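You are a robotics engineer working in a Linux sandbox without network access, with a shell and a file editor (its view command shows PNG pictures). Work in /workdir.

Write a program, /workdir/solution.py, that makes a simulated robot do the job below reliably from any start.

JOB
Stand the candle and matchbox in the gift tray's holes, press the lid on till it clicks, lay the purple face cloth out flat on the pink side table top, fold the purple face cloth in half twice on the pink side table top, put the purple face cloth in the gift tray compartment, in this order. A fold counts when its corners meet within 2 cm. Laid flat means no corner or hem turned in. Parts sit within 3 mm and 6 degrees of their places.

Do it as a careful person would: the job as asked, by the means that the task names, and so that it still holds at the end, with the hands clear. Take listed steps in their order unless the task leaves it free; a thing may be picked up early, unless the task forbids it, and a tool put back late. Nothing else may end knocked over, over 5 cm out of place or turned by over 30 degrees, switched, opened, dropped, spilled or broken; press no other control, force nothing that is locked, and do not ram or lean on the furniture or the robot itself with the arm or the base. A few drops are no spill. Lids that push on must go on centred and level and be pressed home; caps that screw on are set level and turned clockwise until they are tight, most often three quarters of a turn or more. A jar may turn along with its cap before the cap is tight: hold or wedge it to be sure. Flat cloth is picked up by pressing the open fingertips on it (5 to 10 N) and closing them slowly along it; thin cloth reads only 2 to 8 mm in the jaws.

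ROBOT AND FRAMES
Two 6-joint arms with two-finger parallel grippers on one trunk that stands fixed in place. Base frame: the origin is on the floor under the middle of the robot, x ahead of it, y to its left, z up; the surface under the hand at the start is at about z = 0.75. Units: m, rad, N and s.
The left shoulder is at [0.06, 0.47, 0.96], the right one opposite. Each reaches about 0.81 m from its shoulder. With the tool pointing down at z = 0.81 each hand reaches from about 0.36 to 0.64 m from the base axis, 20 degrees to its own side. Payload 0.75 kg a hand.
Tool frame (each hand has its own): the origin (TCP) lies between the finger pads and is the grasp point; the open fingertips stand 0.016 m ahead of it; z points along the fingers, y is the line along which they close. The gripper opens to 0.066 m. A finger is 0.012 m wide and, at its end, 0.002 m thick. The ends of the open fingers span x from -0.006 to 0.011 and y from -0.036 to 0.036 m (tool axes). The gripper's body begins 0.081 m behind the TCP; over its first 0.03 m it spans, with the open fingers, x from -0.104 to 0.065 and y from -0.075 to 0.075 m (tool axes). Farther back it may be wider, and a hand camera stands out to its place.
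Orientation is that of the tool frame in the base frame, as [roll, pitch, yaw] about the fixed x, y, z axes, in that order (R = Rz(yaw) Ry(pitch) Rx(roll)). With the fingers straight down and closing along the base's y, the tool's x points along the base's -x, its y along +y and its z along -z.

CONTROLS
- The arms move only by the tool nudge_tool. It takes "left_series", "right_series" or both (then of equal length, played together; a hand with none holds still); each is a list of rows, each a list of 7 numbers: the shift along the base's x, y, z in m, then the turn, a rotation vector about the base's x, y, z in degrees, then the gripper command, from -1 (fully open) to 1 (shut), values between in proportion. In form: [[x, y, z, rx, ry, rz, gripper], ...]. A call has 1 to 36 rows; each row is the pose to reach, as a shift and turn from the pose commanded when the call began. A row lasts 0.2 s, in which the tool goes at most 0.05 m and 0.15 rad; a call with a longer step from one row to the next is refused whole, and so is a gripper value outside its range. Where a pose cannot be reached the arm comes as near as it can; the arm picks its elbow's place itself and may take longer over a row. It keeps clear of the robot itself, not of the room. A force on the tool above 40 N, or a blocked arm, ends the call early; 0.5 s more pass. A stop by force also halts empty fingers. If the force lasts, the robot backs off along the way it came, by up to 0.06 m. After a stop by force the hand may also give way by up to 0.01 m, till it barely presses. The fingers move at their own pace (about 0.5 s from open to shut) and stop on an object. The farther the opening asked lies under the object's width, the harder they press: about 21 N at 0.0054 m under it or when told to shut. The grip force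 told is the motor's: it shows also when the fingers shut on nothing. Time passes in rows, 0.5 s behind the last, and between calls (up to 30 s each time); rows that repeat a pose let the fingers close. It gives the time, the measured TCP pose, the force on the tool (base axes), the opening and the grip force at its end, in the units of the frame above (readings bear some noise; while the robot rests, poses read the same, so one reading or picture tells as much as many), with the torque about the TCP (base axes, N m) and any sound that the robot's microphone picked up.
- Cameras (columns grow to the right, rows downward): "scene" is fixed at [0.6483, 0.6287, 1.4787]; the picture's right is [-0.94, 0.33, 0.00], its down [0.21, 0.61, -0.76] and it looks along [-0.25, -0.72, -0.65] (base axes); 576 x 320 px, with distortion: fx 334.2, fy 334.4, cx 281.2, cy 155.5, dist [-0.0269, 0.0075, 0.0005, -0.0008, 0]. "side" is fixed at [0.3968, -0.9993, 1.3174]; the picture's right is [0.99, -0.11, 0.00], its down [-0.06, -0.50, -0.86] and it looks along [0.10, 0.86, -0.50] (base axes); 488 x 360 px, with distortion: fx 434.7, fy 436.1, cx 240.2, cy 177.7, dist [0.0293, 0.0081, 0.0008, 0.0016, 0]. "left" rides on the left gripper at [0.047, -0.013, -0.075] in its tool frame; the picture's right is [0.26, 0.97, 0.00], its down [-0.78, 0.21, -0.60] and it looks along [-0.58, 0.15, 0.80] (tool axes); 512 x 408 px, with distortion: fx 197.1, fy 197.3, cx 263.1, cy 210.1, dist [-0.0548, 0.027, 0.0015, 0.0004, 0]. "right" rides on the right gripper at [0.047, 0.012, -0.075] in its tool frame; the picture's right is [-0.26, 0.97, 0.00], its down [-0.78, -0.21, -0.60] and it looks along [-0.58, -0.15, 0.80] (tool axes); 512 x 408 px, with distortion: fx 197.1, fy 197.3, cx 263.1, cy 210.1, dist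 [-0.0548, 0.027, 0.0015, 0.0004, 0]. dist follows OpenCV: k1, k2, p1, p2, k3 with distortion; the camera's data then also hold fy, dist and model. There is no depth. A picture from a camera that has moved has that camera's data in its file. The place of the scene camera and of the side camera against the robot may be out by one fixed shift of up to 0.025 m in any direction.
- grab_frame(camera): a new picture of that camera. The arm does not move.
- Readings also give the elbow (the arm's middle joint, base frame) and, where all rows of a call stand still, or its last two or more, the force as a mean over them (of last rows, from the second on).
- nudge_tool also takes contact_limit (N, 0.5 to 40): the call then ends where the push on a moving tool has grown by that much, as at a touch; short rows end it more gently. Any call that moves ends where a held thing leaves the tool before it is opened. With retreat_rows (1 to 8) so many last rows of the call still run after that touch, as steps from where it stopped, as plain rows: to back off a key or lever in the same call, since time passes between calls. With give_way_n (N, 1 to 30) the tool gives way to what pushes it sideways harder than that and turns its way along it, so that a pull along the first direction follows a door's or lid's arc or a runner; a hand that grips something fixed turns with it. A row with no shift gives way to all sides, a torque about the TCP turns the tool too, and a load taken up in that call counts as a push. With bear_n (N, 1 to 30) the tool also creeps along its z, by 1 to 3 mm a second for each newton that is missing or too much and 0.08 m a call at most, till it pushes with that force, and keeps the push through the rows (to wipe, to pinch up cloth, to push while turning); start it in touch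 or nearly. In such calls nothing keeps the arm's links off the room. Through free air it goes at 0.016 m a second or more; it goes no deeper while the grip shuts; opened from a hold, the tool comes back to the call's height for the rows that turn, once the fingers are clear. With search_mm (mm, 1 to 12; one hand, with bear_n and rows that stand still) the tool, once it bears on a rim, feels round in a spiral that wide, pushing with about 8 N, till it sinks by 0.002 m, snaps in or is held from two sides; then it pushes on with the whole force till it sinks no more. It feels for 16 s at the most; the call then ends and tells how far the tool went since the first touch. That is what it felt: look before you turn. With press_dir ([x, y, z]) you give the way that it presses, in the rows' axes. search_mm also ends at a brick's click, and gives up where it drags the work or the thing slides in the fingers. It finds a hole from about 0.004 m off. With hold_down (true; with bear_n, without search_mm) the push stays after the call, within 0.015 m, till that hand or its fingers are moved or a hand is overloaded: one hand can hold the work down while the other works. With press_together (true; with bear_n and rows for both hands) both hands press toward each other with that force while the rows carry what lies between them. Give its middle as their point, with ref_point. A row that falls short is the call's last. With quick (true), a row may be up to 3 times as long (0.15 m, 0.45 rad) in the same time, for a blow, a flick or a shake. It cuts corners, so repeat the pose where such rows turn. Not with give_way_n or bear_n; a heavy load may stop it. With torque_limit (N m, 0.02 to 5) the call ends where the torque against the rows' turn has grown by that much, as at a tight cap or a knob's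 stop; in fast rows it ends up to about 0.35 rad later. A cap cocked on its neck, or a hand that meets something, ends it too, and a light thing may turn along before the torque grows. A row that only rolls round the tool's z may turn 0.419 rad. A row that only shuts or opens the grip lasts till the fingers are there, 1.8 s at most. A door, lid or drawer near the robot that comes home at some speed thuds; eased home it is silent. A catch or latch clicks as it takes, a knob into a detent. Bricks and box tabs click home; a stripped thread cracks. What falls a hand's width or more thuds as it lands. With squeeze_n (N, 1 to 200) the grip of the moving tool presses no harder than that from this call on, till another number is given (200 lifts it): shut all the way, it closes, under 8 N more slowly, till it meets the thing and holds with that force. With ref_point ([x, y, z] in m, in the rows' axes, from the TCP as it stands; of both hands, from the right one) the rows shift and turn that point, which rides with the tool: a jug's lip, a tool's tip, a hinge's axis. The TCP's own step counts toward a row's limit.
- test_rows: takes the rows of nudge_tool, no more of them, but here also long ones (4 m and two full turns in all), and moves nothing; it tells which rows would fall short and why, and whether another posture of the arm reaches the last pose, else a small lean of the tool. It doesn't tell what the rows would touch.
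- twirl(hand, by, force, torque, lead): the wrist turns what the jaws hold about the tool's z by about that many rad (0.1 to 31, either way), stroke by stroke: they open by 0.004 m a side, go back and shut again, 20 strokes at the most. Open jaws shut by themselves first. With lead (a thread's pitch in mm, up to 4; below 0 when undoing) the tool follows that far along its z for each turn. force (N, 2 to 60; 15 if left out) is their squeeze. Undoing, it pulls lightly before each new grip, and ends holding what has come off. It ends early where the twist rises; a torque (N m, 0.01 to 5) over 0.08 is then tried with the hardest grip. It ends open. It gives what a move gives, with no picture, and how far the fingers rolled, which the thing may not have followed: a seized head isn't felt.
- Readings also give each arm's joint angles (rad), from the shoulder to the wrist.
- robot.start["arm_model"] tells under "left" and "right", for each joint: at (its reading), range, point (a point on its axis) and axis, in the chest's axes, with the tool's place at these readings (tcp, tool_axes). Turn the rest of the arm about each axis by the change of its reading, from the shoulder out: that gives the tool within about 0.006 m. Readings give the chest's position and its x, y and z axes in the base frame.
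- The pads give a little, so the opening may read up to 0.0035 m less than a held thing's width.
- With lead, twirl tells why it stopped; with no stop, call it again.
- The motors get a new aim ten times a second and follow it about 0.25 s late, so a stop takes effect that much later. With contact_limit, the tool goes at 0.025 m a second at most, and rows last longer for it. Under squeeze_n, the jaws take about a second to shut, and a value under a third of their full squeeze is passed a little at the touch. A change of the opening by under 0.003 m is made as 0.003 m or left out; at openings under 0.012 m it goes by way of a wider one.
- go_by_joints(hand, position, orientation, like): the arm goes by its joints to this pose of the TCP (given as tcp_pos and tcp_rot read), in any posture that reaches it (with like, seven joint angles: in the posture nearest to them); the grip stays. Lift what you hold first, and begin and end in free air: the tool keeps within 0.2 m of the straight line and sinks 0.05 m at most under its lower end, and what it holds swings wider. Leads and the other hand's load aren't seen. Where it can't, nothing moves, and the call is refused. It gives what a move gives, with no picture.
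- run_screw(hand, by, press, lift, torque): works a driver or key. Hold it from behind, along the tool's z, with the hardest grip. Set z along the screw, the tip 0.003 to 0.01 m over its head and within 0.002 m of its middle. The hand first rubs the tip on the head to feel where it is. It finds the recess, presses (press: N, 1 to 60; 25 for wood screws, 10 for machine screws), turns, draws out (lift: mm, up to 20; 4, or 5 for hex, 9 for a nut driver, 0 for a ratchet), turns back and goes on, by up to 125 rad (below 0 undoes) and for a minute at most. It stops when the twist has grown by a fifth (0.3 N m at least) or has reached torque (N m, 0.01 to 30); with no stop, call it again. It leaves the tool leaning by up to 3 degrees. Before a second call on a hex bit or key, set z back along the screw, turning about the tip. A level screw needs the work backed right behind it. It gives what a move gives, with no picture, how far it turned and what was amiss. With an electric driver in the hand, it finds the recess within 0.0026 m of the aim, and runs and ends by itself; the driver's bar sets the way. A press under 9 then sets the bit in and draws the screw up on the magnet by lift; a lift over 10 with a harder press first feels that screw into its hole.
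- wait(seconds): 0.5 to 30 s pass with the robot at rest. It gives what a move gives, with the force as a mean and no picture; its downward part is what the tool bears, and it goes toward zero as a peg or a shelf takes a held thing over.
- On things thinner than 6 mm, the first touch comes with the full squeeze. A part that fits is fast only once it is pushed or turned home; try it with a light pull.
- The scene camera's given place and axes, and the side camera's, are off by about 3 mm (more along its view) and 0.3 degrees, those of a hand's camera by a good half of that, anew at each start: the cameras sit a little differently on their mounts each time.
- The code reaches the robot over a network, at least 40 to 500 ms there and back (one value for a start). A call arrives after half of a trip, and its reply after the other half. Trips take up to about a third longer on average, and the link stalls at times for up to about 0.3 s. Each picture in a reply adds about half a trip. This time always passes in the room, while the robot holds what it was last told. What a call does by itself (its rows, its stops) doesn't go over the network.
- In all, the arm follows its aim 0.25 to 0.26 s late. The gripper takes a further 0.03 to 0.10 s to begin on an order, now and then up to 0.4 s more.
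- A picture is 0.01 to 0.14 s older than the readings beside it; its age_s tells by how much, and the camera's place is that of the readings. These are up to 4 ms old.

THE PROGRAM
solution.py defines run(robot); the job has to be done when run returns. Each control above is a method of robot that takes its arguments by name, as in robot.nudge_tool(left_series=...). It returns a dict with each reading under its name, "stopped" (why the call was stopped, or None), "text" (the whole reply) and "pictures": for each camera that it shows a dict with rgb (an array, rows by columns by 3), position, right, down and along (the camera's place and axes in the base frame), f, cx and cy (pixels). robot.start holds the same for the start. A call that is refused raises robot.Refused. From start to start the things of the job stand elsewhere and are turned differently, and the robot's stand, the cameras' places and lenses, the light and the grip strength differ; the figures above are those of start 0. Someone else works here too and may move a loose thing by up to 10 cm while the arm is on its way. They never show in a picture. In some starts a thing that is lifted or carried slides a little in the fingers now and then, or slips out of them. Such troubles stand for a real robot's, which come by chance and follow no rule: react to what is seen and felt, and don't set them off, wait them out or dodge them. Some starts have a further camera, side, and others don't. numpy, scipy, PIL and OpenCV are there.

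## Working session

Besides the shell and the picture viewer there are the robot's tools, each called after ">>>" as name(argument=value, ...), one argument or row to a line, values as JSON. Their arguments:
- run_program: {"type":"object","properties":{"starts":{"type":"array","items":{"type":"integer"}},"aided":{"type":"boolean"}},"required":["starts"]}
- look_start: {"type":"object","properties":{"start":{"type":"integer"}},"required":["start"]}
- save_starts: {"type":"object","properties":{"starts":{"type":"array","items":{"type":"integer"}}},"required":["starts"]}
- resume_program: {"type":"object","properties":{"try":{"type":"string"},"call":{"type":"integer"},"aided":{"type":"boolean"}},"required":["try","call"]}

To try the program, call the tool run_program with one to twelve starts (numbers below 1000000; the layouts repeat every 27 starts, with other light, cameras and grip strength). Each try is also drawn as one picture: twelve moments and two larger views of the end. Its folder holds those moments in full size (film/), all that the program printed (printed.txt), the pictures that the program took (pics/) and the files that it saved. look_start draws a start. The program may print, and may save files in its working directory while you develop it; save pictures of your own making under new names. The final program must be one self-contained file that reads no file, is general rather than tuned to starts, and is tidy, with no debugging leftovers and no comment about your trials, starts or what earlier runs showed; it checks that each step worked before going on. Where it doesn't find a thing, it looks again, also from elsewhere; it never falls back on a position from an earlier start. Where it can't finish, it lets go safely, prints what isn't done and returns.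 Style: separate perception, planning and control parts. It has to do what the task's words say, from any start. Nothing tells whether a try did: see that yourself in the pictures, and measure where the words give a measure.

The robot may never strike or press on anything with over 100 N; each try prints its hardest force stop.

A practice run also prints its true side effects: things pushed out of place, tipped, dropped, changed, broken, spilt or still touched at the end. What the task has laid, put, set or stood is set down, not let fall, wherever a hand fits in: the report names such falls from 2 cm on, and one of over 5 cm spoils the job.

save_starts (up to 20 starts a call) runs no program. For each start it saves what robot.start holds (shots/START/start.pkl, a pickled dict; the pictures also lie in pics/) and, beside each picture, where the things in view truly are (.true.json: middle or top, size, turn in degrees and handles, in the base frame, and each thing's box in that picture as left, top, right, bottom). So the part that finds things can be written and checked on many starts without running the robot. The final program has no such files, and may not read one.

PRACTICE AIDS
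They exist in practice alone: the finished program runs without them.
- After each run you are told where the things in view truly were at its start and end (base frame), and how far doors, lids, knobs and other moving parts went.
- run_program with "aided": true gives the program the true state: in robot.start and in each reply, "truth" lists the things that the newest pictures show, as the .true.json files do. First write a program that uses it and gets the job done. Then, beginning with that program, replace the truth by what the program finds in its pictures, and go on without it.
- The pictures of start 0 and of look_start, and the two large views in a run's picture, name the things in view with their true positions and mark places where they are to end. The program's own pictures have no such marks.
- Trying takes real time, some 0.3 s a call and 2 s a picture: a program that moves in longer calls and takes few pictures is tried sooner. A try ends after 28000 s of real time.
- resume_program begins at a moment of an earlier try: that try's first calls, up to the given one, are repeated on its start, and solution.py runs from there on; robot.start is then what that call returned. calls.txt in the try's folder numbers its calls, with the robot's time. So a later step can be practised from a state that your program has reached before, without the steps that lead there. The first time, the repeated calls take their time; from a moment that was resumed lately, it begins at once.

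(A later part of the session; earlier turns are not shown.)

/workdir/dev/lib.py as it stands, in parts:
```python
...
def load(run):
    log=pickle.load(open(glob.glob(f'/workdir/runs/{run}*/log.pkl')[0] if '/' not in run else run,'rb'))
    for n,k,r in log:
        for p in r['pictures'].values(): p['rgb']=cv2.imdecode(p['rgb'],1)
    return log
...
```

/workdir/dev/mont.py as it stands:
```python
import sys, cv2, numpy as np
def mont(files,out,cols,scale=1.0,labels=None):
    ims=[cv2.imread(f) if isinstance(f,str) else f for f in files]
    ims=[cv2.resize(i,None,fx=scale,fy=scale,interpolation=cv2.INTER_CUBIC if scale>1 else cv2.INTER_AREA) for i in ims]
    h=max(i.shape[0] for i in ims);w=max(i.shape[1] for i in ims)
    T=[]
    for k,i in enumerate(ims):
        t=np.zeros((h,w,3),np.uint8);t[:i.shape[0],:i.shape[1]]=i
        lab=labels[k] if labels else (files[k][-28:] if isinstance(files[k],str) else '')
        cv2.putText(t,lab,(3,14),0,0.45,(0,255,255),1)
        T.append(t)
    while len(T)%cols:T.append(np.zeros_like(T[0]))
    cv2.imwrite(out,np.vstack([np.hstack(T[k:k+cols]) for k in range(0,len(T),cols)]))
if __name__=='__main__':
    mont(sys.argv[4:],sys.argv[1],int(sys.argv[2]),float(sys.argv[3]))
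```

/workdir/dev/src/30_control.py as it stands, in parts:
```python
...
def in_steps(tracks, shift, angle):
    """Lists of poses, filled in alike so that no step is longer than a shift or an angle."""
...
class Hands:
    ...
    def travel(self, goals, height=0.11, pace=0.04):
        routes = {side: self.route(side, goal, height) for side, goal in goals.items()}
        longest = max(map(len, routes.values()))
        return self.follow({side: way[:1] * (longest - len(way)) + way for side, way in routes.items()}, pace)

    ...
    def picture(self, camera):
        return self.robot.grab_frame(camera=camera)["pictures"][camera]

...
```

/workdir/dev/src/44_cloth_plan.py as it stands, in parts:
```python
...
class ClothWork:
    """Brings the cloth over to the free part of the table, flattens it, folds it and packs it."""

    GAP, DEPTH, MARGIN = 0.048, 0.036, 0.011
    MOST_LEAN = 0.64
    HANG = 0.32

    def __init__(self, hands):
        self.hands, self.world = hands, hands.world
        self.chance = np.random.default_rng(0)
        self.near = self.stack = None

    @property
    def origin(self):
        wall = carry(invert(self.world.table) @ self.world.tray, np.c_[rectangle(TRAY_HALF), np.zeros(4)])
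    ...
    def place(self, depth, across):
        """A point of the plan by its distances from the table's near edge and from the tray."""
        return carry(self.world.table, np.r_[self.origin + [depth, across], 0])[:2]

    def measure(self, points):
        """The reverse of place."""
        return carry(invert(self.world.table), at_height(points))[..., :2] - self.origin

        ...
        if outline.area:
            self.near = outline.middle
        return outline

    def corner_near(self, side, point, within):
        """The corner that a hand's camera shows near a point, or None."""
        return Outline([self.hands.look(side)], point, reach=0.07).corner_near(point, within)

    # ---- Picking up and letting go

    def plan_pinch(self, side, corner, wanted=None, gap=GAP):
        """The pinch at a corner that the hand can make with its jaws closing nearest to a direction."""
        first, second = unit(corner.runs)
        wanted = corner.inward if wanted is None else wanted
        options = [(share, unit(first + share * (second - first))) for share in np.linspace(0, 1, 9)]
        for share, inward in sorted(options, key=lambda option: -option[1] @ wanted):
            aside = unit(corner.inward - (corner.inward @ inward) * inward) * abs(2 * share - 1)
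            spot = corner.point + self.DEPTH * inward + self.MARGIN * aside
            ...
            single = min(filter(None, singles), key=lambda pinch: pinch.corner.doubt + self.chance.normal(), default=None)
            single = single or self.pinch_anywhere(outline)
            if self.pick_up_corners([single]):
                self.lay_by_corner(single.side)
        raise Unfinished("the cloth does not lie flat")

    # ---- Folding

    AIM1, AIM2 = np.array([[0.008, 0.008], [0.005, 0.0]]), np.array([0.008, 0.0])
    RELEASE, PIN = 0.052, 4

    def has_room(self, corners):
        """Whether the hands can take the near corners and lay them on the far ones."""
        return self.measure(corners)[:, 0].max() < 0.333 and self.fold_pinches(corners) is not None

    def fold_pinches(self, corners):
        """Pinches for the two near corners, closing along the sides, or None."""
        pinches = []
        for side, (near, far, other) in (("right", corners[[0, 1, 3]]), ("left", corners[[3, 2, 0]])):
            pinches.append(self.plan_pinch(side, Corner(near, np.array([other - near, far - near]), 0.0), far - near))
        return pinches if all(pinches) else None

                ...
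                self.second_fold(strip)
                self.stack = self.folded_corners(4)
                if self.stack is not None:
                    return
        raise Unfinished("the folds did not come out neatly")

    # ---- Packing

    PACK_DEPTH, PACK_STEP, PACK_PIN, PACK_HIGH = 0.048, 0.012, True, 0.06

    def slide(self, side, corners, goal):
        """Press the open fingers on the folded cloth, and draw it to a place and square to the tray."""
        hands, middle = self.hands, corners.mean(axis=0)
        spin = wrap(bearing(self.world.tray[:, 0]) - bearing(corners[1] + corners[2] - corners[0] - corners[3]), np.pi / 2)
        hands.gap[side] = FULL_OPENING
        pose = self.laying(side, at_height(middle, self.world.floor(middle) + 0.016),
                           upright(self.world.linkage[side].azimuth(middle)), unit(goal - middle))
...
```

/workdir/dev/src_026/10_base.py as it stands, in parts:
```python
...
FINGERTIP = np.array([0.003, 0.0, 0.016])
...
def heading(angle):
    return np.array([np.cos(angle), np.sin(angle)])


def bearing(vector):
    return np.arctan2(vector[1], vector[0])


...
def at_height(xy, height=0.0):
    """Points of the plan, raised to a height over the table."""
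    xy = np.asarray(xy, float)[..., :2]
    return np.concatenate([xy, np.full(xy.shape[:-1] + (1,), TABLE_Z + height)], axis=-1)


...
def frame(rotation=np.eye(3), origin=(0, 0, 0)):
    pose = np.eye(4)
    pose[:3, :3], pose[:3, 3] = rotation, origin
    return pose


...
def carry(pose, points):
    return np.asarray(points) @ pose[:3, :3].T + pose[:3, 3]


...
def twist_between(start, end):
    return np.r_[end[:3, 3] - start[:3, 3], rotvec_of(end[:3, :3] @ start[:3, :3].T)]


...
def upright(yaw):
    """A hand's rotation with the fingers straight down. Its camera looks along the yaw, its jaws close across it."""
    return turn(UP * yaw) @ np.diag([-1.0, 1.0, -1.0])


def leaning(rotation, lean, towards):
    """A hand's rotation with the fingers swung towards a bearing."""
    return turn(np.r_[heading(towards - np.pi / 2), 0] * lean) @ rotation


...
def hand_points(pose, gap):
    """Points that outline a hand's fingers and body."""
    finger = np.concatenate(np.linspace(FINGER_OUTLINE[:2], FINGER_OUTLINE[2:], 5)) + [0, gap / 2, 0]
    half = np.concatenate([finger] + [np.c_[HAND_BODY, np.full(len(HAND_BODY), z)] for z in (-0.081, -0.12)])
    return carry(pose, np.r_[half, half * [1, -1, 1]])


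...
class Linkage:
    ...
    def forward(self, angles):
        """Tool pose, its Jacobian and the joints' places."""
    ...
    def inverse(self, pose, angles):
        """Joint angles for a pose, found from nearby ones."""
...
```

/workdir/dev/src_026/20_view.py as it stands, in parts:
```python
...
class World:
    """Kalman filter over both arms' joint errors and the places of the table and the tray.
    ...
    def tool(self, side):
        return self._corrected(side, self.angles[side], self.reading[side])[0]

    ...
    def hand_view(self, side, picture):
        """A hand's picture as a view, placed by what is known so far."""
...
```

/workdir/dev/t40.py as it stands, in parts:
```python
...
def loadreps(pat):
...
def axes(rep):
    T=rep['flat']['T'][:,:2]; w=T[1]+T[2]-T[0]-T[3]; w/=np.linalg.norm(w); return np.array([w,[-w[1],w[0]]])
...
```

View /workdir/dev/m.png

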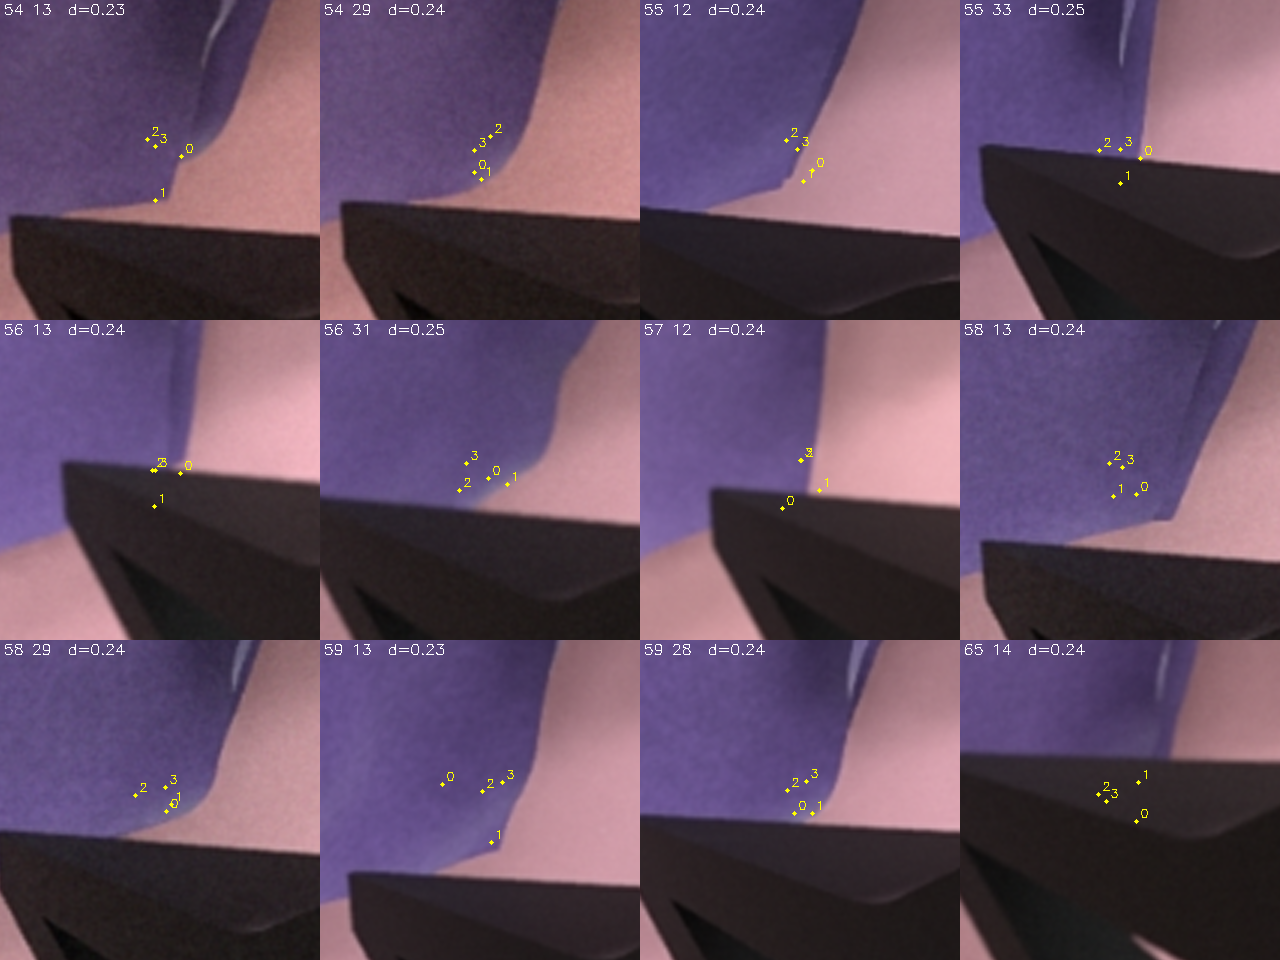

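```bash
cd /workdir; cat > dev/t56.py <<'E'
import sys; sys.path.insert(0,'/workdir/dev')
from t40 import *
reps=[r for p in sys.argv[1:] for r in loadreps(p)]
def P(r,tag): p=r[tag]['T'][:,:2]@axes(r).T*1e3; return p-p.mean(0)
def sp(p): return np.linalg.norm(p[...,:,None,:]-p[...,None,:,:],axis=-1).max((-1,-2))
S=np.array([P(r,'second') for r in reps if 'pack' in r]); K=np.array([P(r,'pack') for r in reps if 'pack' in r])
print('mean second',S.mean(0).ravel(),'sd',S.std(0).ravel()); print('mean pack',K.mean(0).ravel(),'sd',K.std(0).ravel())
b=(S.mean(0)+K.mean(0))/2
print(sp(S-b)); print(sp(K-b))
X=np.c_[(S-b).reshape(len(S),-1),(K-b).reshape(len(S),-1)]
Y=np.random.default_rng(0).multivariate_normal(X.mean(0),np.cov(X.T),20000).reshape(-1,2,4,2)
s=sp(Y); print('pass second %.2f pack %.2f both %.2f'%((s[:,0]<20).mean(),(s[:,1]<20).mean(),(s.max(1)<20).mean()))
E
python3 dev/t56.py '027*'
```

```text
mean second [ 2.2  1.3 -1.2 -3.6  1.4  1.4 -2.4  0.9] sd [4.9 5.9 4.1 3.9 2.6 3.6 2.4 3.4]
mean pack [ 1.7  1.2  2.1 -6.4  0.   4.  -3.9  1.2] sd [3.2 5.6 4.4 4.6 3.6 3.9 3.1 2.7]
[ 9.2  9.6  5.8  7.5  9.7 19.  16.5  8.8 11.8 25.5  7.2 19.9]
[11.7  7.3  7.7 16.6 11.8 19.  14.3  8.9  5.9 24.5 15.7 16.5]
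pass second 0.88 pack 0.88 both 0.83
```

```bash
cd /workdir; cat > dev/t57.py <<'E'
import sys; sys.path.insert(0,'/workdir/dev')
from t40 import *
exec(open('/workdir/dev/lib.py').read())
for r in loadreps(sys.argv[1]):
    f=r['flat']; w=type('W',(),{})(); w.table=f['table']; w.tray=f['tray']; cw=ClothWork.__new__(ClothWork); cw.world=w
    print(f['start'],f['rep'],'edge %.3f'%cw.place(0,0)[0],np.round(cw.measure(f['box'])*1e3).astype(int).ravel(),'strip',None if r['first']['box'] is None else np.round(cw.measure(r['first']['box'])*1e3).astype(int).ravel(), 'second lifted' in r, 'tray',np.round(cw.measure(f['tray'][:2,3])*1e3), np.round(np.degrees(bearing(f['tray'][:,0])-bearing(f['table'][:,0]))))
E
python3 dev/t57.py '027*'; sed -n '/^class World/,$p' dev/src/20_view.py
```

```text
54 0 edge 0.267 [  9  57 284  48 290 322  15 333] strip [150  51 286  51 296 316 160 332] True tray [ 141. -141.] -0.0
54 1 edge 0.267 [ 10  66 283  58 297 332  21 343] strip [147  63 286  59 296 324 160 341] True tray [ 141. -141.] -0.0
55 0 edge 0.272 [  4  42 281  33 291 309  15 319] strip [136  47 274  37 292 306 160 327] True tray [ 141. -141.] -0.0
55 1 edge 0.272 [ 19  67 294  42 320 317  45 342] strip [156  56 292  47 318 314 183 335] True tray [ 141. -141.] -0.0
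56 0 edge 0.267 [ 17  58 287  39 309 317  29 333] strip [150  51 287  48 304 311 167 330] True tray [ 141. -141.] -0.0
56 1 edge 0.267 [ 24  59 295  52 310 329  29 336] strip [175  58 312  59 317 327 173 339] True tray [ 141. -141.] -0.0
57 0 edge 0.268 [  9  46 285  38 291 311  17 322] strip [149  43 288  45 291 309 156 324] True tray [ 141. -141.] -0.0
57 1 edge 0.269 [ 27   2 302  22 280 298   5 278] strip [172  12 309  31 282 296 146 293] False tray [ 141. -141.] -0.0
58 0 edge 0.270 [ 19  51 289  32 309 310  33 326] strip [158  47 295  41 316 306 181 325] True tray [ 141. -141.] -0.0
58 1 edge 0.272 [ 24  55 295  30 325 305  49 330] strip [162  41 298  38 320 306 185 323] True tray [ 141. -141.] -0.0
59 0 edge 0.270 [ 17  40 287  42 289 320  10 317] strip [150  53 287  48 301 318 165 334] True tray [ 141. -141.] -0.0
59 1 edge 0.269 [ 14  57 284  39 307 316  27 334] strip [152  47 289  46 292 314 157 326] True tray [ 141. -141.] -0.0
62 0 edge 0.221 [ 51  25 324  37 317 312  40 302] strip [180  34 318  49 303 312 168 313] False tray [ 140. -142.] -0.0
62 1 edge 0.220 [ 64  15 321  42 313 309  33 290] strip [196  32 329  44 303 317 168 306] False tray [ 140. -142.] -0.0
65 0 edge 0.226 [ 49  58 322  61 322 337  46 334] strip [210  52 345  71 308 333 170 328] True tray [ 140. -141.] -0.0
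65 1 edge 0.226 [ 54  23 328  34 319 310  43 299] strip [201  27 334  40 326 309 189 309] False tray [ 140. -141.] -0.0
class World:
    """Kalman filter over both arms' joint errors and the places of the table and the tray.

    An arm's error is a fixed offset per joint, a sag that grows with each joint's load, and
    some play that is forgotten as the joints move.
    """

    ARM = {"left": np.arange(0, 15), "right": np.arange(15, 30)}
    TABLE, TRAY = np.arange(30, 33), np.arange(33, 36)
    OFFSET_SD = np.array([0.015, 0.015, 0.015, 0.05, 0.04, 0.06])
    SAG_SD = np.array([0.008, 0.008, 0.006])
    PLAY_SD = np.array([0.0022, 0.0025, 0.003, 0.004, 0.004, 0.004])

    def __init__(self, start):
        chest = frame(np.transpose(start["chest axes"]), start["chest position"])
        self.linkage = {side: Linkage(start["arm_model"][side], chest) for side in SIDES}
        self.state, self.covariance = np.zeros(36), np.eye(36)
        self.angles, self.reading, self.opening, self.told_mount, self.mount = {}, {}, {}, {}, {}
        for side in SIDES:
            index = self.ARM[side]
            self.covariance[index, index] = np.r_[self.OFFSET_SD, self.SAG_SD, self.PLAY_SD] ** 2
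        self.take_readings(start)
        for side in SIDES:
            self._assume_small_tip_error(side)
            picture = start["pictures"][side]
            self.told_mount[side] = invert(self.reading[side]) @ camera_pose(picture)
            self.mount[side] = fit_mount(picture, self.told_mount[side], self.opening[side])

    def _assume_small_tip_error(self, side):
        effect = np.zeros((3, 36))
        effect[:, self.ARM[side]] = self._corrected(side, self.angles[side], self.reading[side])[1][:3]
        spread = effect @ self.covariance @ effect.T + 0.006 ** 2 * np.eye(3)
        self.covariance -= self.covariance @ effect.T @ np.linalg.solve(spread, effect @ self.covariance)

    def _corrected(self, side, angles, reading):
        """True tool pose for a reading, and how it depends on the arm's part of the state."""
        linkage = self.linkage[side]
        told, jacobian, joints = linkage.forward(angles)
        wrist_load = np.clip(jacobian[2, 4] / 0.03, -1, 1)
        sag = np.zeros((6, 3))
        sag[[1, 2, 4], [0, 1, 2]] = jacobian[2, 1] / 0.4, jacobian[2, 2] / 0.3, wrist_load
        basis = np.c_[np.eye(6), sag, np.eye(6)]
        true = linkage.forward(angles + basis @ self.state[self.ARM[side]])[0]
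        return true @ invert(told) @ reading, jacobian @ basis

    def take_readings(self, reply):
        for side in SIDES:
            angles = np.array(reply[side + "_joint angles"])[self.linkage[side].real]
            moved = np.abs(angles - self.angles.get(side, angles))
            kept = np.exp(-moved / 0.25) * np.where(moved > 0.0015, 0.85, 0.99)
            play = self.ARM[side][9:]
            self.state[play] *= kept
            self.covariance[play] *= kept[:, None]
            self.covariance[:, play] *= kept
            self.covariance[play, play] += (1 - kept ** 2) * self.PLAY_SD ** 2
            self.angles[side] = angles
            rotation = Rotation.from_euler("xyz", reply[side + "_tcp_rot"]).as_matrix()
            self.reading[side] = frame(rotation, reply[side + "_tcp_pos"])
            self.opening[side] = reply[side + "_width"]

    def tool(self, side):
        return self._corrected(side, self.angles[side], self.reading[side])[0]

    def tip(self, side):
        return carry(self.tool(side), FINGERTIP)

    def felt_height(self, side, height, doubt=0.002):
        """Correct an arm by the height over the table at which its fingers bear on something."""
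        tool, effect = self._corrected(side, self.angles[side], self.reading[side])
        lowest = min(carry(tool, FINGER_END), key=lambda point: point[2])
        slope = np.zeros(36)
        slope[self.ARM[side]] = np.r_[UP, np.cross(lowest - tool[:3, 3], UP)] @ effect
        error, spread = lowest[2] - TABLE_Z - height, slope @ self.covariance @ slope + doubt ** 2
        if abs(error) < 0.012:
            gain = self.covariance @ slope / spread
            self.state -= gain * error
            self.covariance -= spread * np.outer(gain, gain)
        return error

    def reading_for(self, side, pose, angles):
        """What the arm will read when it truly is at a pose, and its joint angles there."""
        angles = self.linkage[side].inverse(pose, angles)
        return invert(self._corrected(side, angles, pose)[0] @ invert(pose)) @ pose, angles

    @property
    def table(self):
        return on_table(*self.state[self.TABLE])

    @property
    def tray(self):
        return on_table(*self.state[self.TRAY])

    def in_tray(self, xy, height=0.0):
        return carry(self.tray, np.r_[xy, height])

    def table_outline(self, inset=0.0, height=0.0):
        return carry(self.table, np.c_[rectangle(TABLE_HALF - inset), np.full(4, height)])

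    def floor(self, point):
        """The height over the table of what a cloth would lie on at a point."""
        local = carry(invert(self.tray), at_height(point))[:2]
        if np.all(np.abs(local - COMPARTMENT) < COMPARTMENT_HALF):
            return TRAY_FLOOR
        return TRAY_HEIGHT * np.all(np.abs(local) < TRAY_HALF)

    def is_cluttered(self, points):
        """Which points lie among the ornaments, in the wall or in the robot's platform."""
        x, y, z = carry(invert(self.table), points).T
        tops = [(points[:, 0] < PLATFORM[0]) * PLATFORM[1]]
        tops += [(x > from_x) * (y > from_y) * top for from_x, from_y, top in CLUTTER]
        return np.maximum(z, 0) < np.max(tops, axis=0)

    def is_free(self, points):
        """Whether points keep clear of the packed tray and of all that is not part of the job."""
        u, v, z = carry(invert(self.tray), points).T
        over_tray = (np.abs(u) < TRAY_HALF[0] + 0.008) & (np.abs(v) < TRAY_HALF[1] + 0.008)
        over_tray &= np.maximum(np.abs(u), np.abs(v - COMPARTMENT[1])) > COMPARTMENT_HALF - 0.008
        in_tray = over_tray & (z < np.where(v < ROUND_HOLE[1] + 0.04, 0.07, TRAY_HEIGHT + 0.006))
        return not np.any(in_tray | self.is_cluttered(points))

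    def tray_mask(self, view, margin=0.0):
        base = rectangle(TRAY_HALF + margin)
        foot, top = (carry(self.tray, np.c_[base, np.full(4, z)]) for z in (0, TRAY_HEIGHT))
        walls = [np.array([foot[k - 1], foot[k], top[k], top[k - 1]]) for k in range(4)]
        return np.any([view.region(face) for face in [top] + walls], axis=0)

    def guess(self, index, place):
        self.state[index] = place
        self.covariance[index], self.covariance[:, index] = 0, 0
        self.covariance[index, index] = np.array([0.025, 0.025, 0.05]) ** 2

    def find_table(self, views):
        place = find_rectangle(views, [v.pink | v.yellow | v.purple for v in views], TABLE_HALF, 0.0,
                               np.radians([-6, -3, 0, 3, 6]))
        if place is not None:
            self.guess(self.TABLE, place)
        return place is not None

    def find_tray(self, views):
        over = [v.yellow & v.region(self.table_outline(-0.03)) for v in views]
        place = find_rectangle(views, over, TRAY_HALF, TRAY_HEIGHT / 2, np.radians(np.arange(-90, 90, 5)))
        if place is not None:
            self.guess(self.TRAY, place)
        return place is not None

    def orient_tray(self, view):
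        """Turn the tray's frame so that its slot lies where the picture shows one."""
        along = np.linspace(-0.018, 0.018, 7)
        line = np.c_[np.full(7, SLOT[0]), SLOT[1] + along, np.full(7, TRAY_HEIGHT)]
        darkness = []
        for flip in ([1, 1, 1], [-1, -1, 1]):
            inside, beside = (carry(self.tray, (line + [dx, 0, 0]) * flip) for dx in (0, 0.025))
            seen = view.sees(inside).all() and view.sees(beside).all()
            light = [sample(view.colour[2], view.project(points)).mean() for points in (beside, inside)]
            darkness.append(light[0] - light[1] if seen else 0.0)
        if max(darkness) > 0.2 and darkness[1] > darkness[0]:
            self.state[self.TRAY[2]] = wrap(self.state[self.TRAY[2]] + np.pi)
        return max(darkness) > 0.2

    def _edges(self, camera):
        """Points on the outlines of the tray and of the table near it, as a camera sees them.

        Each comes with its tangent and outward direction and the number of its edge, the tray's from 4 on.
        """
        rows = []
        for first, pose, half, spacing in ((0, self.table, TABLE_HALF, 0.01), (4, self.tray, TRAY_HALF, 0.005)):
            eye, corners = carry(invert(pose), camera[:3, 3]), rectangle(half)
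            for k, (a, b) in enumerate(zip(corners, np.roll(corners, -1, axis=0))):
                along = unit(b - a)
                out = np.array([along[1], -along[0]])
                outside = (eye[:2] - a) @ out / eye[2]
                if first and 0.02 < outside < 0.25:
                    continue
                distances = np.arange(0.01, np.linalg.norm(b - a) - 0.008, spacing)[:, None]
                points = carry(pose, np.r_[a, TRAY_HEIGHT * (first and outside < 0.1)] + distances * np.r_[along, 0])
                rows += [np.r_[point, pose[:3, :2] @ along, pose[:3, :2] @ out, first + k] for point in points]
        rows = np.array(rows)
        rows = rows[np.abs(carry(invert(self.table), rows[:, :3] - self.tray[:3, 3] + self.table[:3, 3])[:, 1]) < 0.6]
        return rows[:, :3], rows[:, 3:6], rows[:, 6:9], rows[:, 9].astype(int)

    def hand_view(self, side, picture):
        """A hand's picture as a view, placed by what is known so far."""
        view = View(picture)
        self.reading[side] = view.pose @ invert(self.told_mount[side])
        view.side, view.angles, view.reading = side, self.angles[side], self.reading[side]
        view.hidden = finger_mask(view, self.mount[side], self.opening[side])
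        view.pose = self.tool(side) @ self.mount[side]
        view.table = view.region(self.table_outline(0.012))
        return view

    def _match_edges(self, view, radius):
        """Pair the outlines with a view's edges. Returns a function that gives their normal equations."""
        edges = self._edges(view.pose)
        free = view.sees(edges[0]) & (sample(view.covered | grown(view.purple, 3), view.project(edges[0])) < 0.5)
        points, tangents, outwards, edge = (values[free] for values in edges)
        on_tray, normals = edge >= 4, view.normals(points, tangents, outwards)
        contrast = np.where(points[:, 2:] > TABLE_Z + 0.01, RIM_EDGE, np.where(on_tray[:, None], FOOT_EDGE, TABLE_EDGE))
        pixels, found = view.find_edges(points, normals, radius, contrast)
        inside, outside = (sample(view.pink, pixels + step * normals) > 0.5 for step in (-2.5, 2.5))
        found &= np.where(on_tray, sample(view.yellow, pixels - 2.5 * normals) > 0.5, inside & ~outside)
        variance = 0.4 ** 2 + np.bincount(edge, found, 8)[edge] * np.where(on_tray, 0.08, 0.25) ** 2 + (radius / 8) ** 2
        local = np.where(on_tray[:, None], carry(invert(self.tray), points), carry(invert(self.table), points))

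        def equations():
            tool, effect = self._corrected(view.side, view.angles, view.reading)
            view.pose = tool @ self.mount[view.side]
            now = np.where(on_tray[:, None], carry(self.tray, local), carry(self.table, local))
            errors, slopes = np.sum((view.project(now) - pixels) * normals, axis=1), view.slopes(now, normals)
            jacobian = np.zeros((len(now), 36))
            jacobian[:, self.ARM[view.side]] = -np.c_[slopes, np.cross(now - tool[:3, 3], slopes)] @ effect
            for chosen, index in ((on_tray, self.TRAY), (~on_tray, self.TABLE)):
                spin = np.cross(now - at_height(self.state[index[:2]]), slopes)[:, 2]
                jacobian[:, index] = np.c_[slopes[:, :2], spin] * chosen[:, None]
            good = found & (np.abs(errors) < 1.3)
            view.tray_match, view.table_match = (good[chosen].mean() if chosen.sum() > 25 else 1.0
                                                 for chosen in (on_tray, ~on_tray))
            weighted = jacobian.T * found * robust_weights(errors, 0.6 * radius) / variance
            return np.c_[weighted @ jacobian, weighted @ errors]

        return equations

    def _without_play(self, system, side):
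        """A view's normal equations when the play in its joints is a matter of that view alone."""
        play = self.ARM[side][9:]
        system = system - system[:, play] @ np.linalg.solve(system[np.ix_(play, play)] + np.diag(self.PLAY_SD ** -2), system[play])
        system[play], system[:, play] = 0, 0
        return system

    def register(self, views, radii=(9, 5, 3, 2)):
        """Correct the state, and so the views' poses, by the edges in views from the hands.

        Each view's tray_match then tells what share of the tray's visible outline is where expected.
        """
        prior_state, prior = self.state.copy(), np.linalg.inv(self.covariance)
        for radius in radii:
            for view in views:
                view.pose = self._corrected(view.side, view.angles, view.reading)[0] @ self.mount[view.side]
            matches = [self._match_edges(view, radius) for view in views]
            for _ in range(3):
                systems = [match() for match in matches]
                if len(views) > 1:
                    systems = [self._without_play(system, view.side) for system, view in zip(systems, views)]
                system = np.c_[prior, prior @ (self.state - prior_state)] + sum(systems)
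                self.state -= np.linalg.solve(system[:, :-1], system[:, -1])
        self.covariance = np.linalg.inv(system[:, :-1])
        self.covariance[self.TRAY, self.TRAY] += np.array([2e-4, 2e-4, 1e-3]) ** 2

    def calibrate(self, views):
        """A first fit to several views at once, from far off. Tells whether they agree with it."""
        self.register(views, (32, 32, 24, 16, 12, 8, 5, 4))
        return min(view.tray_match for view in views) > 0.3


    def refind_tray(self, view, overview):
        """Look anew for a tray that does not match a hand's view. Nothing changes unless it then does."""
        before = self.state.copy(), self.covariance.copy(), view.pose
        if self.find_tray([view, overview]):
            yaw = self.TRAY[2]
            self.state[yaw] = before[0][yaw] + wrap(self.state[yaw] - before[0][yaw], np.pi)
            self.register([view], (32, 24, 16, 9, 5, 3, 2))
        if not 0.6 < view.tray_match < 1:
            self.state, self.covariance, view.pose = before
```

```bash
cd /workdir; cat dev/build.py dev/harness.py; python3 - <<'E'
import pickle,glob,numpy as np
s=pickle.load(open(sorted(glob.glob('/workdir/shots/*/start.pkl'))[0],'rb'))
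m=s['arm_model']['left']
for k in m: print(k,np.round(m[k],3).tolist())
E
```

```text
"""build.py [experiment files...] [--final]: writes solution.py"""
import sys,glob
args=[a for a in sys.argv[1:] if not a.startswith('--')]
parts=[open(f).read().rstrip('\n')+'\n' for f in sorted(glob.glob('/workdir/dev/src/*.py'))]
text='\n\n'.join(parts)
if '--final' not in sys.argv:
    text+=''.join('\n\n'+open(a).read() for a in args)+open('/workdir/dev/harness.py').read()
compile(text,'solution.py','exec')
open('/workdir/solution.py','w').write(text); print(len(text.split('\n')),'lines')


# ============================ development harness (never in the final file) ============================
import os as _os, pickle as _pk, sys as _sys, time as _tm, traceback as _tb
_TRUTH = {}
_LOGF = None
def note(*a):
    print(*a, file=_LOGF, flush=True)
def truth(word):
    return next((t for n, t in _TRUTH.items() if word in n and 'compartment' not in n), None)
def true_pose(word):
    t = truth(word)
    return frame(turn(UP * np.radians(t['yaw'])), t['centre'])
class _Spy:
    def __init__(s, robot):
        s._r, s.log, s.Refused, s.start, s.n = robot, [], robot.Refused, robot.start, 0
        s._keep('start', {}, robot.start)
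    def _keep(s, name, kw, r):
        for t in r.get('truth', []) or []: _TRUTH[t['name']] = t
        r = dict(r)
        r['pictures'] = {c: dict(p, rgb=cv2.imencode('.png', np.ascontiguousarray(p['rgb']))[1]) for c, p in r.get('pictures', {}).items()}
        s.log.append((name, kw, r))
    def __getattr__(s, name):
        f = getattr(s._r, name)
        def call(**kw):
            r = f(**kw); s.n += 1
            s._keep(name, kw, r)
            if name == 'nudge_tool':
                o = {k: v for k, v in kw.items() if 'series' not in k}
                d = ' | '.join(f"{h[0]} n{len(kw[h+'_series'])} {np.round(np.array(kw[h+'_series'][-1][:3])*1e3,1)} g{kw[h+'_series'][-1][6]:.2f} -> {r[h+'_tcp_pos']} F{r[h+'_wrist_force']} w{r[h+'_width']} {r[h+'_finger_force']}" for h in SIDES if h + '_series' in kw)
                extra = [l for l in r['text'].split('\n') if not l.startswith(('left_', 'right_', 'chest', 't:')) and 'joints allow' not in l]
                note(f"  #{s.n} t{r['t']}", d, o or '', 'STOP ' + r['stopped'] if r['stopped'] else '', ' '.join(extra)[:400])
            else: note(f"  #{s.n} {name}", kw)
            return r
        return call
START = int(_os.getcwd().split('start')[-1].split('_')[0]) if 'start' in _os.getcwd() else -1
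_main = run
def run(robot):
    global _LOGF
    _LOGF = open('trace.txt', 'w'); np.set_printoptions(precision=4, suppress=True, linewidth=200)
    spy = _Spy(robot); t0 = _tm.time()
    try:
        _main(spy)
    except Exception:
        note(_tb.format_exc()); print(_tb.format_exc().strip().split(chr(10))[-1])
    finally:
        _pk.dump(spy.log, open('log.pkl', 'wb')); print('calls', spy.n, 'real', round(_tm.time() - t0))
at [1.153, 0.847, 0.0, 0.578, 0.002, 1.743, 1.147]
range [[-3.054, 3.054], [-1.815, 1.222], [0.0, 0.0], [0.035, 3.107], [-3.054, 3.054], [-1.833, 2.199], [-3.054, 3.054]]
point [[0.06, 0.47, -0.048], [0.06, 0.47, 0.0], [0.06, 0.47, 0.0], [0.167, 0.228, 0.154], [0.247, 0.048, 0.183], [0.287, -0.043, 0.198], [0.286, -0.04, 0.093]]
axis [[0.0, 0.0, -1.0], [0.914, 0.405, 0.0], [0.0, 0.0, 0.0], [0.914, 0.405, 0.0], [-0.401, 0.904, -0.145], [0.914, 0.405, -0.002], [0.012, -0.023, 1.0]]Traceback (most recent call last):
  File "<stdin>", line 4, in <module>
    return _wrapfunc(a, 'round', decimals=decimals, out=out)
    return _wrapit(obj, method, *args, **kwds)
    result = getattr(arr, method)(*args, **kwds)
numpy._core._exceptions._UFuncOutputCastingError: Cannot cast ufunc 'multiply' output from dtype('float64') to dtype('bool') with casting rule 'same_kind'
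```

```bash
cd /workdir; sed -n '1,/^class World/p' dev/src/20_view.py
```

```text
# ======================================================================================
# Perception
# ======================================================================================

# Colours are held as log(red / green), log(blue / green), log(brightness) and the amount of yellow.
# An edge is known by the way in which these change outwards.
PINK = np.array([0.30, 0.05])
RIM_EDGE = np.array([0.0, 0.0, 0.0, -1.0])
FOOT_EDGE = np.array([0.0, 1.0, 0.0, 0.0])
TABLE_EDGE = np.array([-1.0, 0.0, 0.0, 0.0])
FINGER_EDGE = np.array([0.0, 0.0, 0.5, 0.0])


def camera_pose(picture):
    axes = np.transpose([picture["right"], picture["down"], picture["along"]])
    return frame(Rotation.from_matrix(axes).as_matrix(), picture["position"])


def grown(mask, radius):
    disc = cv2.getStructuringElement(cv2.MORPH_ELLIPSE, (2 * radius + 1,) * 2)
    return cv2.dilate(mask.astype(np.uint8), disc) > 0


def shrunk(mask, radius):
    return ~grown(~mask, radius)


def blobs(mask, least):
    """Connected regions of at least that many pixels, the largest first."""
    count, labels, stats, _ = cv2.connectedComponentsWithStats(mask.astype(np.uint8))
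    areas = stats[:, cv2.CC_STAT_AREA]
    return [labels == k for k in sorted(range(1, count), key=lambda k: -areas[k]) if areas[k] >= least]


def sample(image, uv, outside=None):
    mode = dict(mode="nearest") if outside is None else dict(mode="constant", cval=outside)
    return map_coordinates(image, [uv[..., 1], uv[..., 0]], order=1, output=np.float32, **mode)


class View:
    """A picture with its camera: projection, colour classes and edge search."""

    def __init__(self, picture):
        self.rgb = np.asarray(picture["rgb"])
        self.pose = camera_pose(picture)
        self.focal = np.array([picture["f"], picture.get("fy", picture["f"])])
        self.centre = np.array([picture["cx"], picture["cy"]])
        self.distortion = np.array(picture.get("dist", np.zeros(5)), float)
        self.hidden = self.covered = self.table = np.zeros(self.rgb.shape[:2], bool)
        red, green, blue = cv2.split(cv2.GaussianBlur(self.rgb.astype(np.float32), (0, 0), 0.7) + 6)
        self.colour = np.array([np.log(red / green), np.log(blue / green), np.log((red + green + blue) / 3)])
        tint, warmth = np.tensordot([[1, 1.3], [1, -1]], self.colour[:2] - PINK[:, None, None], 1)
        table = (np.abs(tint) < 0.15) & (np.abs(warmth) < 0.38) & (red > 90)
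        if table.mean() > 0.03:
            self.colour[:2] += (PINK - np.median(self.colour[:2, table], axis=1))[:, None, None]
            self.colour[2] -= np.median(self.colour[2, table])
        else:
            self.colour[2] -= np.log(160)
        redness, blueness, light = self.colour
        self.colour = np.array([redness, blueness, light, (PINK[1] - blueness) * np.exp(light)], np.float32)
        self.dark = light < -1.2
        self.pink = (np.hypot(redness - PINK[0], blueness - PINK[1]) < 0.115) & (light > -0.95)
        self.yellow = (blueness < -0.2) & (redness > 0) & (light > -1.5)
        self.gold = (blueness < -0.5) & (redness > 0)
        self.wax = (np.hypot(redness - 0.07, blueness - 0.13) < 0.085) & ~self.dark
        brown = (redness > 0.17) & (np.abs(blueness + 0.1) < 0.12) & (light < -0.6) & ~self.pink
        self.card = brown | (redness < -0.1)
        self.purple = (blueness - redness > 0.0) & (blueness > 0.2) & (redness > 0.04)

    def project(self, points):
        local = carry(invert(self.pose), points)
        x, y = np.moveaxis(local[..., :2] / np.maximum(local[..., 2:], 1e-3), -1, 0)
        k1, k2, p1, p2, k3 = self.distortion
        r2 = np.minimum(x * x + y * y, 3.5)
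        radial = 1 + r2 * (k1 + r2 * (k2 + r2 * k3))
        bent = np.stack([x * radial + 2 * p1 * x * y + p2 * (r2 + 2 * x * x),
                         y * radial + 2 * p2 * x * y + p1 * (r2 + 2 * y * y)], axis=-1)
        return np.clip(bent * self.focal + self.centre, -5000, 5000)

    def ground(self, uv, height=0.0):
        """Where the rays through these pixels meet a level plane over the table."""
        matrix = np.array([[self.focal[0], 0, self.centre[0]], [0, self.focal[1], self.centre[1]], [0, 0, 1]])
        flat = cv2.undistortPointsIter(np.asarray(uv, float).reshape(-1, 1, 2), matrix, self.distortion,
                                       None, None, (cv2.TERM_CRITERIA_COUNT, 20, 0))[:, 0]
        rays = np.c_[flat, np.ones(len(flat))] @ self.pose[:3, :3].T
        return self.pose[:3, 3] + rays * (TABLE_Z + height - self.pose[2, 3]) / np.minimum(rays[:, 2:], -1e-3)

    def sees(self, points):
        return sample(self.hidden, self.project(points), outside=1) < 0.5

    def region(self, outline):
        """Mask of the pixels inside a closed outline in space."""
        ends = np.roll(outline, -1, axis=0)
        dense = np.concatenate([np.linspace(a, b, 24, endpoint=False) for a, b in zip(outline, ends)])
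        mask = np.zeros(self.hidden.shape, np.uint8)
        return cv2.fillPoly(mask, [np.round(self.project(dense)).astype(np.int32)], 1) > 0

    def slopes(self, points, normals):
        """How far each point's image moves along its normal, per metre along x, y and z."""
        moved = self.project(points[:, None] + 1e-5 * np.eye(3)) - self.project(points)[:, None]
        return np.einsum("nkj,nj->nk", moved, normals) / 1e-5

    def normals(self, points, tangents, outwards):
        """Image normals of edges, pointing to the given side."""
        uv = self.project(points)
        along = unit(self.project(points + 1e-4 * tangents) - uv)
        normals = np.c_[along[:, 1], -along[:, 0]]
        return normals * np.sign(np.sum((self.project(points + 1e-4 * outwards) - uv) * normals, axis=1))[:, None]

    def find_edges(self, points, normals, radius, contrast):
        """The strongest colour step near each point, along its normal, and whether there is one.

        Only steps of the given contrast count, or with None any.
        """
        steps = np.arange(-radius - 2.5, radius + 2.6, 0.5)
        uv = self.project(points)
        lines = uv[:, None] + steps[None, :, None] * normals[:, None]
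        across = np.c_[normals[:, 1], -normals[:, 0]][:, None]
        profiles = np.array([sum(sample(channel, lines + k * across) for k in (-1.2, 0, 1.2)) / 3
                             for channel in self.colour])
        change = 2 * gaussian_filter1d(profiles, 1.6, axis=2, order=1, mode="nearest")
        if contrast is None:
            strength = np.linalg.norm(change[:3] * [[[1]], [[1]], [[0.4]]], axis=0)
        else:
            strength = np.einsum("knm,nk->nm", change, np.broadcast_to(contrast, (len(points), 4)))
        strength[sample(self.hidden, lines, outside=1) > 0] = 0
        rank = strength * np.exp(-0.5 * (steps / (1.5 * radius)) ** 2)
        best = 4 + np.argmax(rank[:, 4:-4], axis=1)
        before, peak, after = (strength[np.arange(len(best)), best + k] for k in (-1, 0, 1))
        found = (peak > 0.03) & (np.minimum(before, after) > 0) & (peak > 0.97 * np.maximum(before, after))
        offset = steps[best] + 0.5 * np.clip(0.5 * (before - after) / (before - 2 * peak + after - 1e-9), -1, 1)
        return uv + offset[:, None] * normals, found


def robust_weights(errors, scale):
    return 1 / (1 + (errors / scale) ** 2) ** 2


def finger_outlines(opening):
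    return [FINGER_OUTLINE * [1, sign, 1] + [0, sign * opening / 2, 0] for sign in (1, -1)]


def finger_mask(view, mount, opening):
    """Pixels that the hand's own fingers may cover."""
    pose, view.pose = view.pose, mount
    mask = np.zeros(view.hidden.shape, np.uint8)
    for outline in finger_outlines(opening):
        outer, inner, outer_back, inner_back = view.project(outline)
        far = [outer + 900 * unit(outer_back - outer), inner + 900 * unit(inner_back - inner)]
        cv2.fillPoly(mask, [np.round([inner, outer] + far).astype(np.int32)], 1)
    view.pose = pose
    below = np.arange(len(mask))[:, None] > outer[1] - 12
    return grown((mask > 0) | (view.dark & below & grown(mask, 40)), 3)


def fit_mount(picture, mount, opening):
    """The camera's pose in the tool frame, corrected by where it sees the fingers."""
    view = View(picture)
    points, tangents, outwards = [], [], []
    for outline in finger_outlines(opening):
        for a, b, count in ((0, 2, 12), (0, 1, 4), (1, 3, 12)):
            points += list(outline[a] + np.linspace(0.2, 0.75, count)[:, None] * (outline[b] - outline[a]))
            tangents += [outline[b] - outline[a]] * count
        outwards += list(points[len(outwards):] - outline.mean(axis=0))
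    points, tangents, outwards = np.array(points), np.array(tangents), np.array(outwards)
    view.colour[2] = 2 * np.exp(view.colour[2])
    shift = np.zeros(3)
    for radius in (14, 14, 7, 3, 2):
        view.pose = shifted(mount, shift)
        normals = view.normals(points, tangents, outwards)
        edges, found = view.find_edges(points, normals, radius, FINGER_EDGE)
        for _ in range(3):
            view.pose = shifted(mount, shift)
            errors = np.sum((view.project(points) - edges) * normals, axis=1)
            slopes = -view.slopes(points, normals)
            weighted = slopes.T * found * robust_weights(errors, radius / 1.5)
            prior = np.eye(3) / 0.002 ** 2
            shift = shift - np.linalg.solve(weighted @ slopes + prior, weighted @ errors + prior @ shift)
    return shifted(mount, shift)


def find_rectangle(views, inside, half, height, yaws):
    """Rough x, y and yaw of a rectangle from masks of its colour in several views."""
    cell = 0.008
    xs, ys = np.arange(-0.1, 1.3, cell), np.arange(-1.1, 1.1, cell)
    grid = at_height(np.stack(np.meshgrid(xs, ys, indexing="ij"), axis=-1), height)
    votes = np.zeros(grid.shape[:2], np.float32)
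    for view, mask in zip(views, inside):
        known = ~view.hidden & ~view.dark
        votes += sample(np.where(mask, 1.0, -1.0) * known, view.project(grid), outside=0)
    votes = np.clip(votes, -1, 1)
    reach = np.arange(-np.ceil(np.hypot(*half) / cell) - 4, np.ceil(np.hypot(*half) / cell) + 5) * cell
    offsets = np.stack(np.meshgrid(reach, reach, indexing="ij"), axis=-1)
    best = (-np.inf, None)
    for yaw in yaws:
        beyond = np.max(np.abs(offsets @ turn(UP * yaw)[:2, :2]) - half, axis=-1)
        kernel = np.where(beyond < 0, 1.0, np.where(beyond < 0.03, -1.0, 0.0)) * (beyond > -0.06)
        score = cv2.filter2D(votes, -1, kernel.astype(np.float32), borderType=cv2.BORDER_CONSTANT)
        i, j = np.unravel_index(np.argmax(score), score.shape)
        best = max(best, (score[i, j] / np.abs(kernel).sum(), (xs[i], ys[j], yaw)), key=lambda b: b[0])
    return np.array(best[1]) if best[0] > 0.25 else None


class World:
```

```bash
cd /workdir; cp -r dev/src dev/src_027; python3 - <<'E'
import re
p='dev/src/44_cloth_plan.py'; s=open(p).read()
s=s.replace("0.062 + ","self.BESIDE + ")
s=s.replace("    HANG = 0.32\n","    HANG, BESIDE = 0.32, 0.07\n")
s=s.replace("np.array([[0.008, 0.008], [0.005, 0.0]]), np.array([0.008, 0.0])","np.array([[0.006, 0.007], [0.009, 0.001]]), np.array([0.0115, 0.0])")
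s=s.replace("PACK_DEPTH, PACK_STEP, PACK_PIN, PACK_HIGH = 0.048, 0.012, True, 0.06","PACK_DEPTH, PACK_STEP, PACK_PIN, PACK_HIGH = 0.053, 0.012, True, 0.06")
s=s.replace('''        """Whether the hands can take the near corners and lay them on the far ones."""
        return self.measure(corners)[:, 0].max() < 0.333 and self.fold_pinches(corners) is not None
''','''        """Whether the hands can make both folds where the cloth lies."""
        depth, across = self.measure(corners).T
        return depth.max() < 0.333 and across[:2] @ [0.25, 0.75] > 0.036 and self.fold_pinches(corners) is not None
''')
s=s.replace('''    # ---- Picking up and letting go
''','''    def view_from_side(self, point, angle):
        """The left hand's view of a point from low over the table, along a bearing."""
        hands = self.hands
        rotation = leaning(upright(angle), 1.1, angle)
        eye = at_height(point - 0.165 * heading(angle), 0.045)
        pose = frame(rotation, eye - rotation @ self.world.mount["left"][:3, 3])
        hands.travel({"left": pose}, 0.07)
        return self.world.hand_view("left", hands.picture("left"))

    # ---- Picking up and letting go
''')
open(p,'w').write(s)
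E
cat > dev/t58.py <<'E'
exec(open('/workdir/dev/lib.py').read())
log=load('027_start62'); st=log[0][2]; w=World(st); L=w.linkage['left']
for corner in ([0.43,0.145],[0.48,0.145],[0.53,0.27],[0.57,0.27]):
  for a in (-25,-35,-45,-68,-80):
    angle=np.radians(a); rotation = leaning(upright(angle), 1.1, angle)
    eye = at_height(np.array(corner) - 0.165 * heading(angle), 0.045)
    pose = frame(rotation, eye - rotation @ w.mount["left"][:3, 3])
    q=w.angles['left']; 
    for p in in_steps([[w.tool('left'),pose]],0.03,0.1)[0]: q=L.inverse(p,q)
    P,_,J=L.forward(q)
    print(corner,a,'err %.4f'%np.linalg.norm(twist_between(P,pose)),q,'elbow',J[2],'wrist',J[4],'tip z %.3f low %.3f'%(carry(pose,FINGERTIP)[2]-0.75,hand_points(pose,0.066)[:,2].min()-0.75), 'minx %.3f'%hand_points(pose,0.066)[:,0].min())
E
python3 dev/t58.py
```

```text
[0.43, 0.145] -25 err 0.0000 [ 0.96  0.53  2.44 -2.56  0.95  3.04] elbow [0.18 0.3  1.19] wrist [0.21 0.26 0.89] tip z 0.042 low 0.030 minx 0.230
[0.43, 0.145] -35 err 0.0573 [ 0.8   0.53  2.49 -2.94  0.97  3.05] elbow [0.2  0.33 1.19] wrist [0.23 0.3  0.89] tip z 0.042 low 0.030 minx 0.236
[0.43, 0.145] -45 err 0.2321 [ 0.61  0.52  2.5  -3.05  0.96  3.05] elbow [0.22 0.35 1.19] wrist [0.25 0.33 0.89] tip z 0.042 low 0.030 minx 0.249
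[0.43, 0.145] -68 err 0.0001 [ 0.3   0.57  2.28  2.11  0.93 -2.87] elbow [0.26 0.41 1.18] wrist [0.34 0.38 0.89] tip z 0.042 low 0.030 minx 0.298
[0.43, 0.145] -80 err 0.0000 [ 0.22  0.63  2.1   1.73  0.99 -2.69] elbow [0.28 0.42 1.17] wrist [0.4  0.4  0.89] tip z 0.042 low 0.030 minx 0.333
[0.48, 0.145] -25 err 0.0000 [ 0.82  0.56  2.32 -2.69  0.86  3.01] elbow [0.2  0.32 1.18] wrist [0.26 0.26 0.89] tip z 0.042 low 0.030 minx 0.280
[0.48, 0.145] -35 err 0.0576 [ 0.67  0.55  2.35 -3.05  0.86  3.05] elbow [0.22 0.34 1.18] wrist [0.28 0.3  0.89] tip z 0.042 low 0.030 minx 0.286
[0.48, 0.145] -45 err 0.3288 [ 0.51  0.54  2.37 -3.05  0.85  3.05] elbow [0.24 0.37 1.19] wrist [0.3  0.33 0.89] tip z 0.042 low 0.030 minx 0.299
[0.48, 0.145] -68 err 0.0001 [ 0.26  0.63  2.1   1.97  0.89 -2.71] elbow [0.28 0.41 1.17] wrist [0.39 0.38 0.89] tip z 0.042 low 0.030 minx 0.348
[0.48, 0.145] -80 err 0.0000 [ 0.19  0.7   1.9   1.62  0.98 -2.53] elbow [0.3  0.42 1.15] wrist [0.45 0.4  0.89] tip z 0.042 low 0.030 minx 0.383
[0.53, 0.27] -25 err 0.1653 [ 0.33  0.53  2.43 -3.05  0.91  3.05] elbow [0.25 0.4  1.19] wrist [0.3  0.39 0.89] tip z 0.042 low 0.030 minx 0.330
[0.53, 0.27] -35 err 0.4999 [ 0.17  0.52  2.45 -3.05  0.91  3.05] elbow [0.26 0.44 1.19] wrist [0.31 0.43 0.9 ] tip z 0.042 low 0.030 minx 0.336
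[0.53, 0.27] -45 err 0.0001 [ 0.05  0.57  2.28 -0.87 -0.9   0.25] elbow [0.27 0.46 1.18] wrist [0.36 0.46 0.89] tip z 0.042 low 0.030 minx 0.349
[0.53, 0.27] -68 err 0.0000 [-0.1   0.69  1.93  1.56  1.02 -2.55] elbow [0.3  0.49 1.15] wrist [0.44 0.51 0.89] tip z 0.042 low 0.030 minx 0.398
[0.53, 0.27] -80 err 0.0000 [-0.11  0.79  1.69  1.31  1.17 -2.42] elbow [0.31 0.5  1.13] wrist [0.5  0.52 0.89] tip z 0.042 low 0.030 minx 0.433
[0.57, 0.27] -25 err 0.2026 [ 0.29  0.56  2.3  -3.05  0.81  3.05] elbow [0.26 0.41 1.18] wrist [0.34 0.39 0.89] tip z 0.042 low 0.030 minx 0.370
[0.57, 0.27] -35 err 0.5192 [ 0.15  0.55  2.32 -3.05  0.8   3.05] elbow [0.27 0.44 1.18] wrist [0.35 0.43 0.89] tip z 0.042 low 0.030 minx 0.376
[0.57, 0.27] -45 err 0.0000 [ 0.04  0.62  2.12 -0.95 -0.83  0.36] elbow [0.28 0.46 1.17] wrist [0.4  0.46 0.89] tip z 0.042 low 0.030 minx 0.389
[0.57, 0.27] -68 err 0.0000 [-0.09  0.76  1.75  1.51  1.02 -2.43] elbow [0.31 0.49 1.14] wrist [0.48 0.51 0.89] tip z 0.042 low 0.030 minx 0.438
[0.57, 0.27] -80 err 0.0000 [-0.11  0.87  1.49  1.27  1.19 -2.29] elbow [0.33 0.5  1.11] wrist [0.54 0.52 0.89] tip z 0.042 low 0.030 minx 0.473
```

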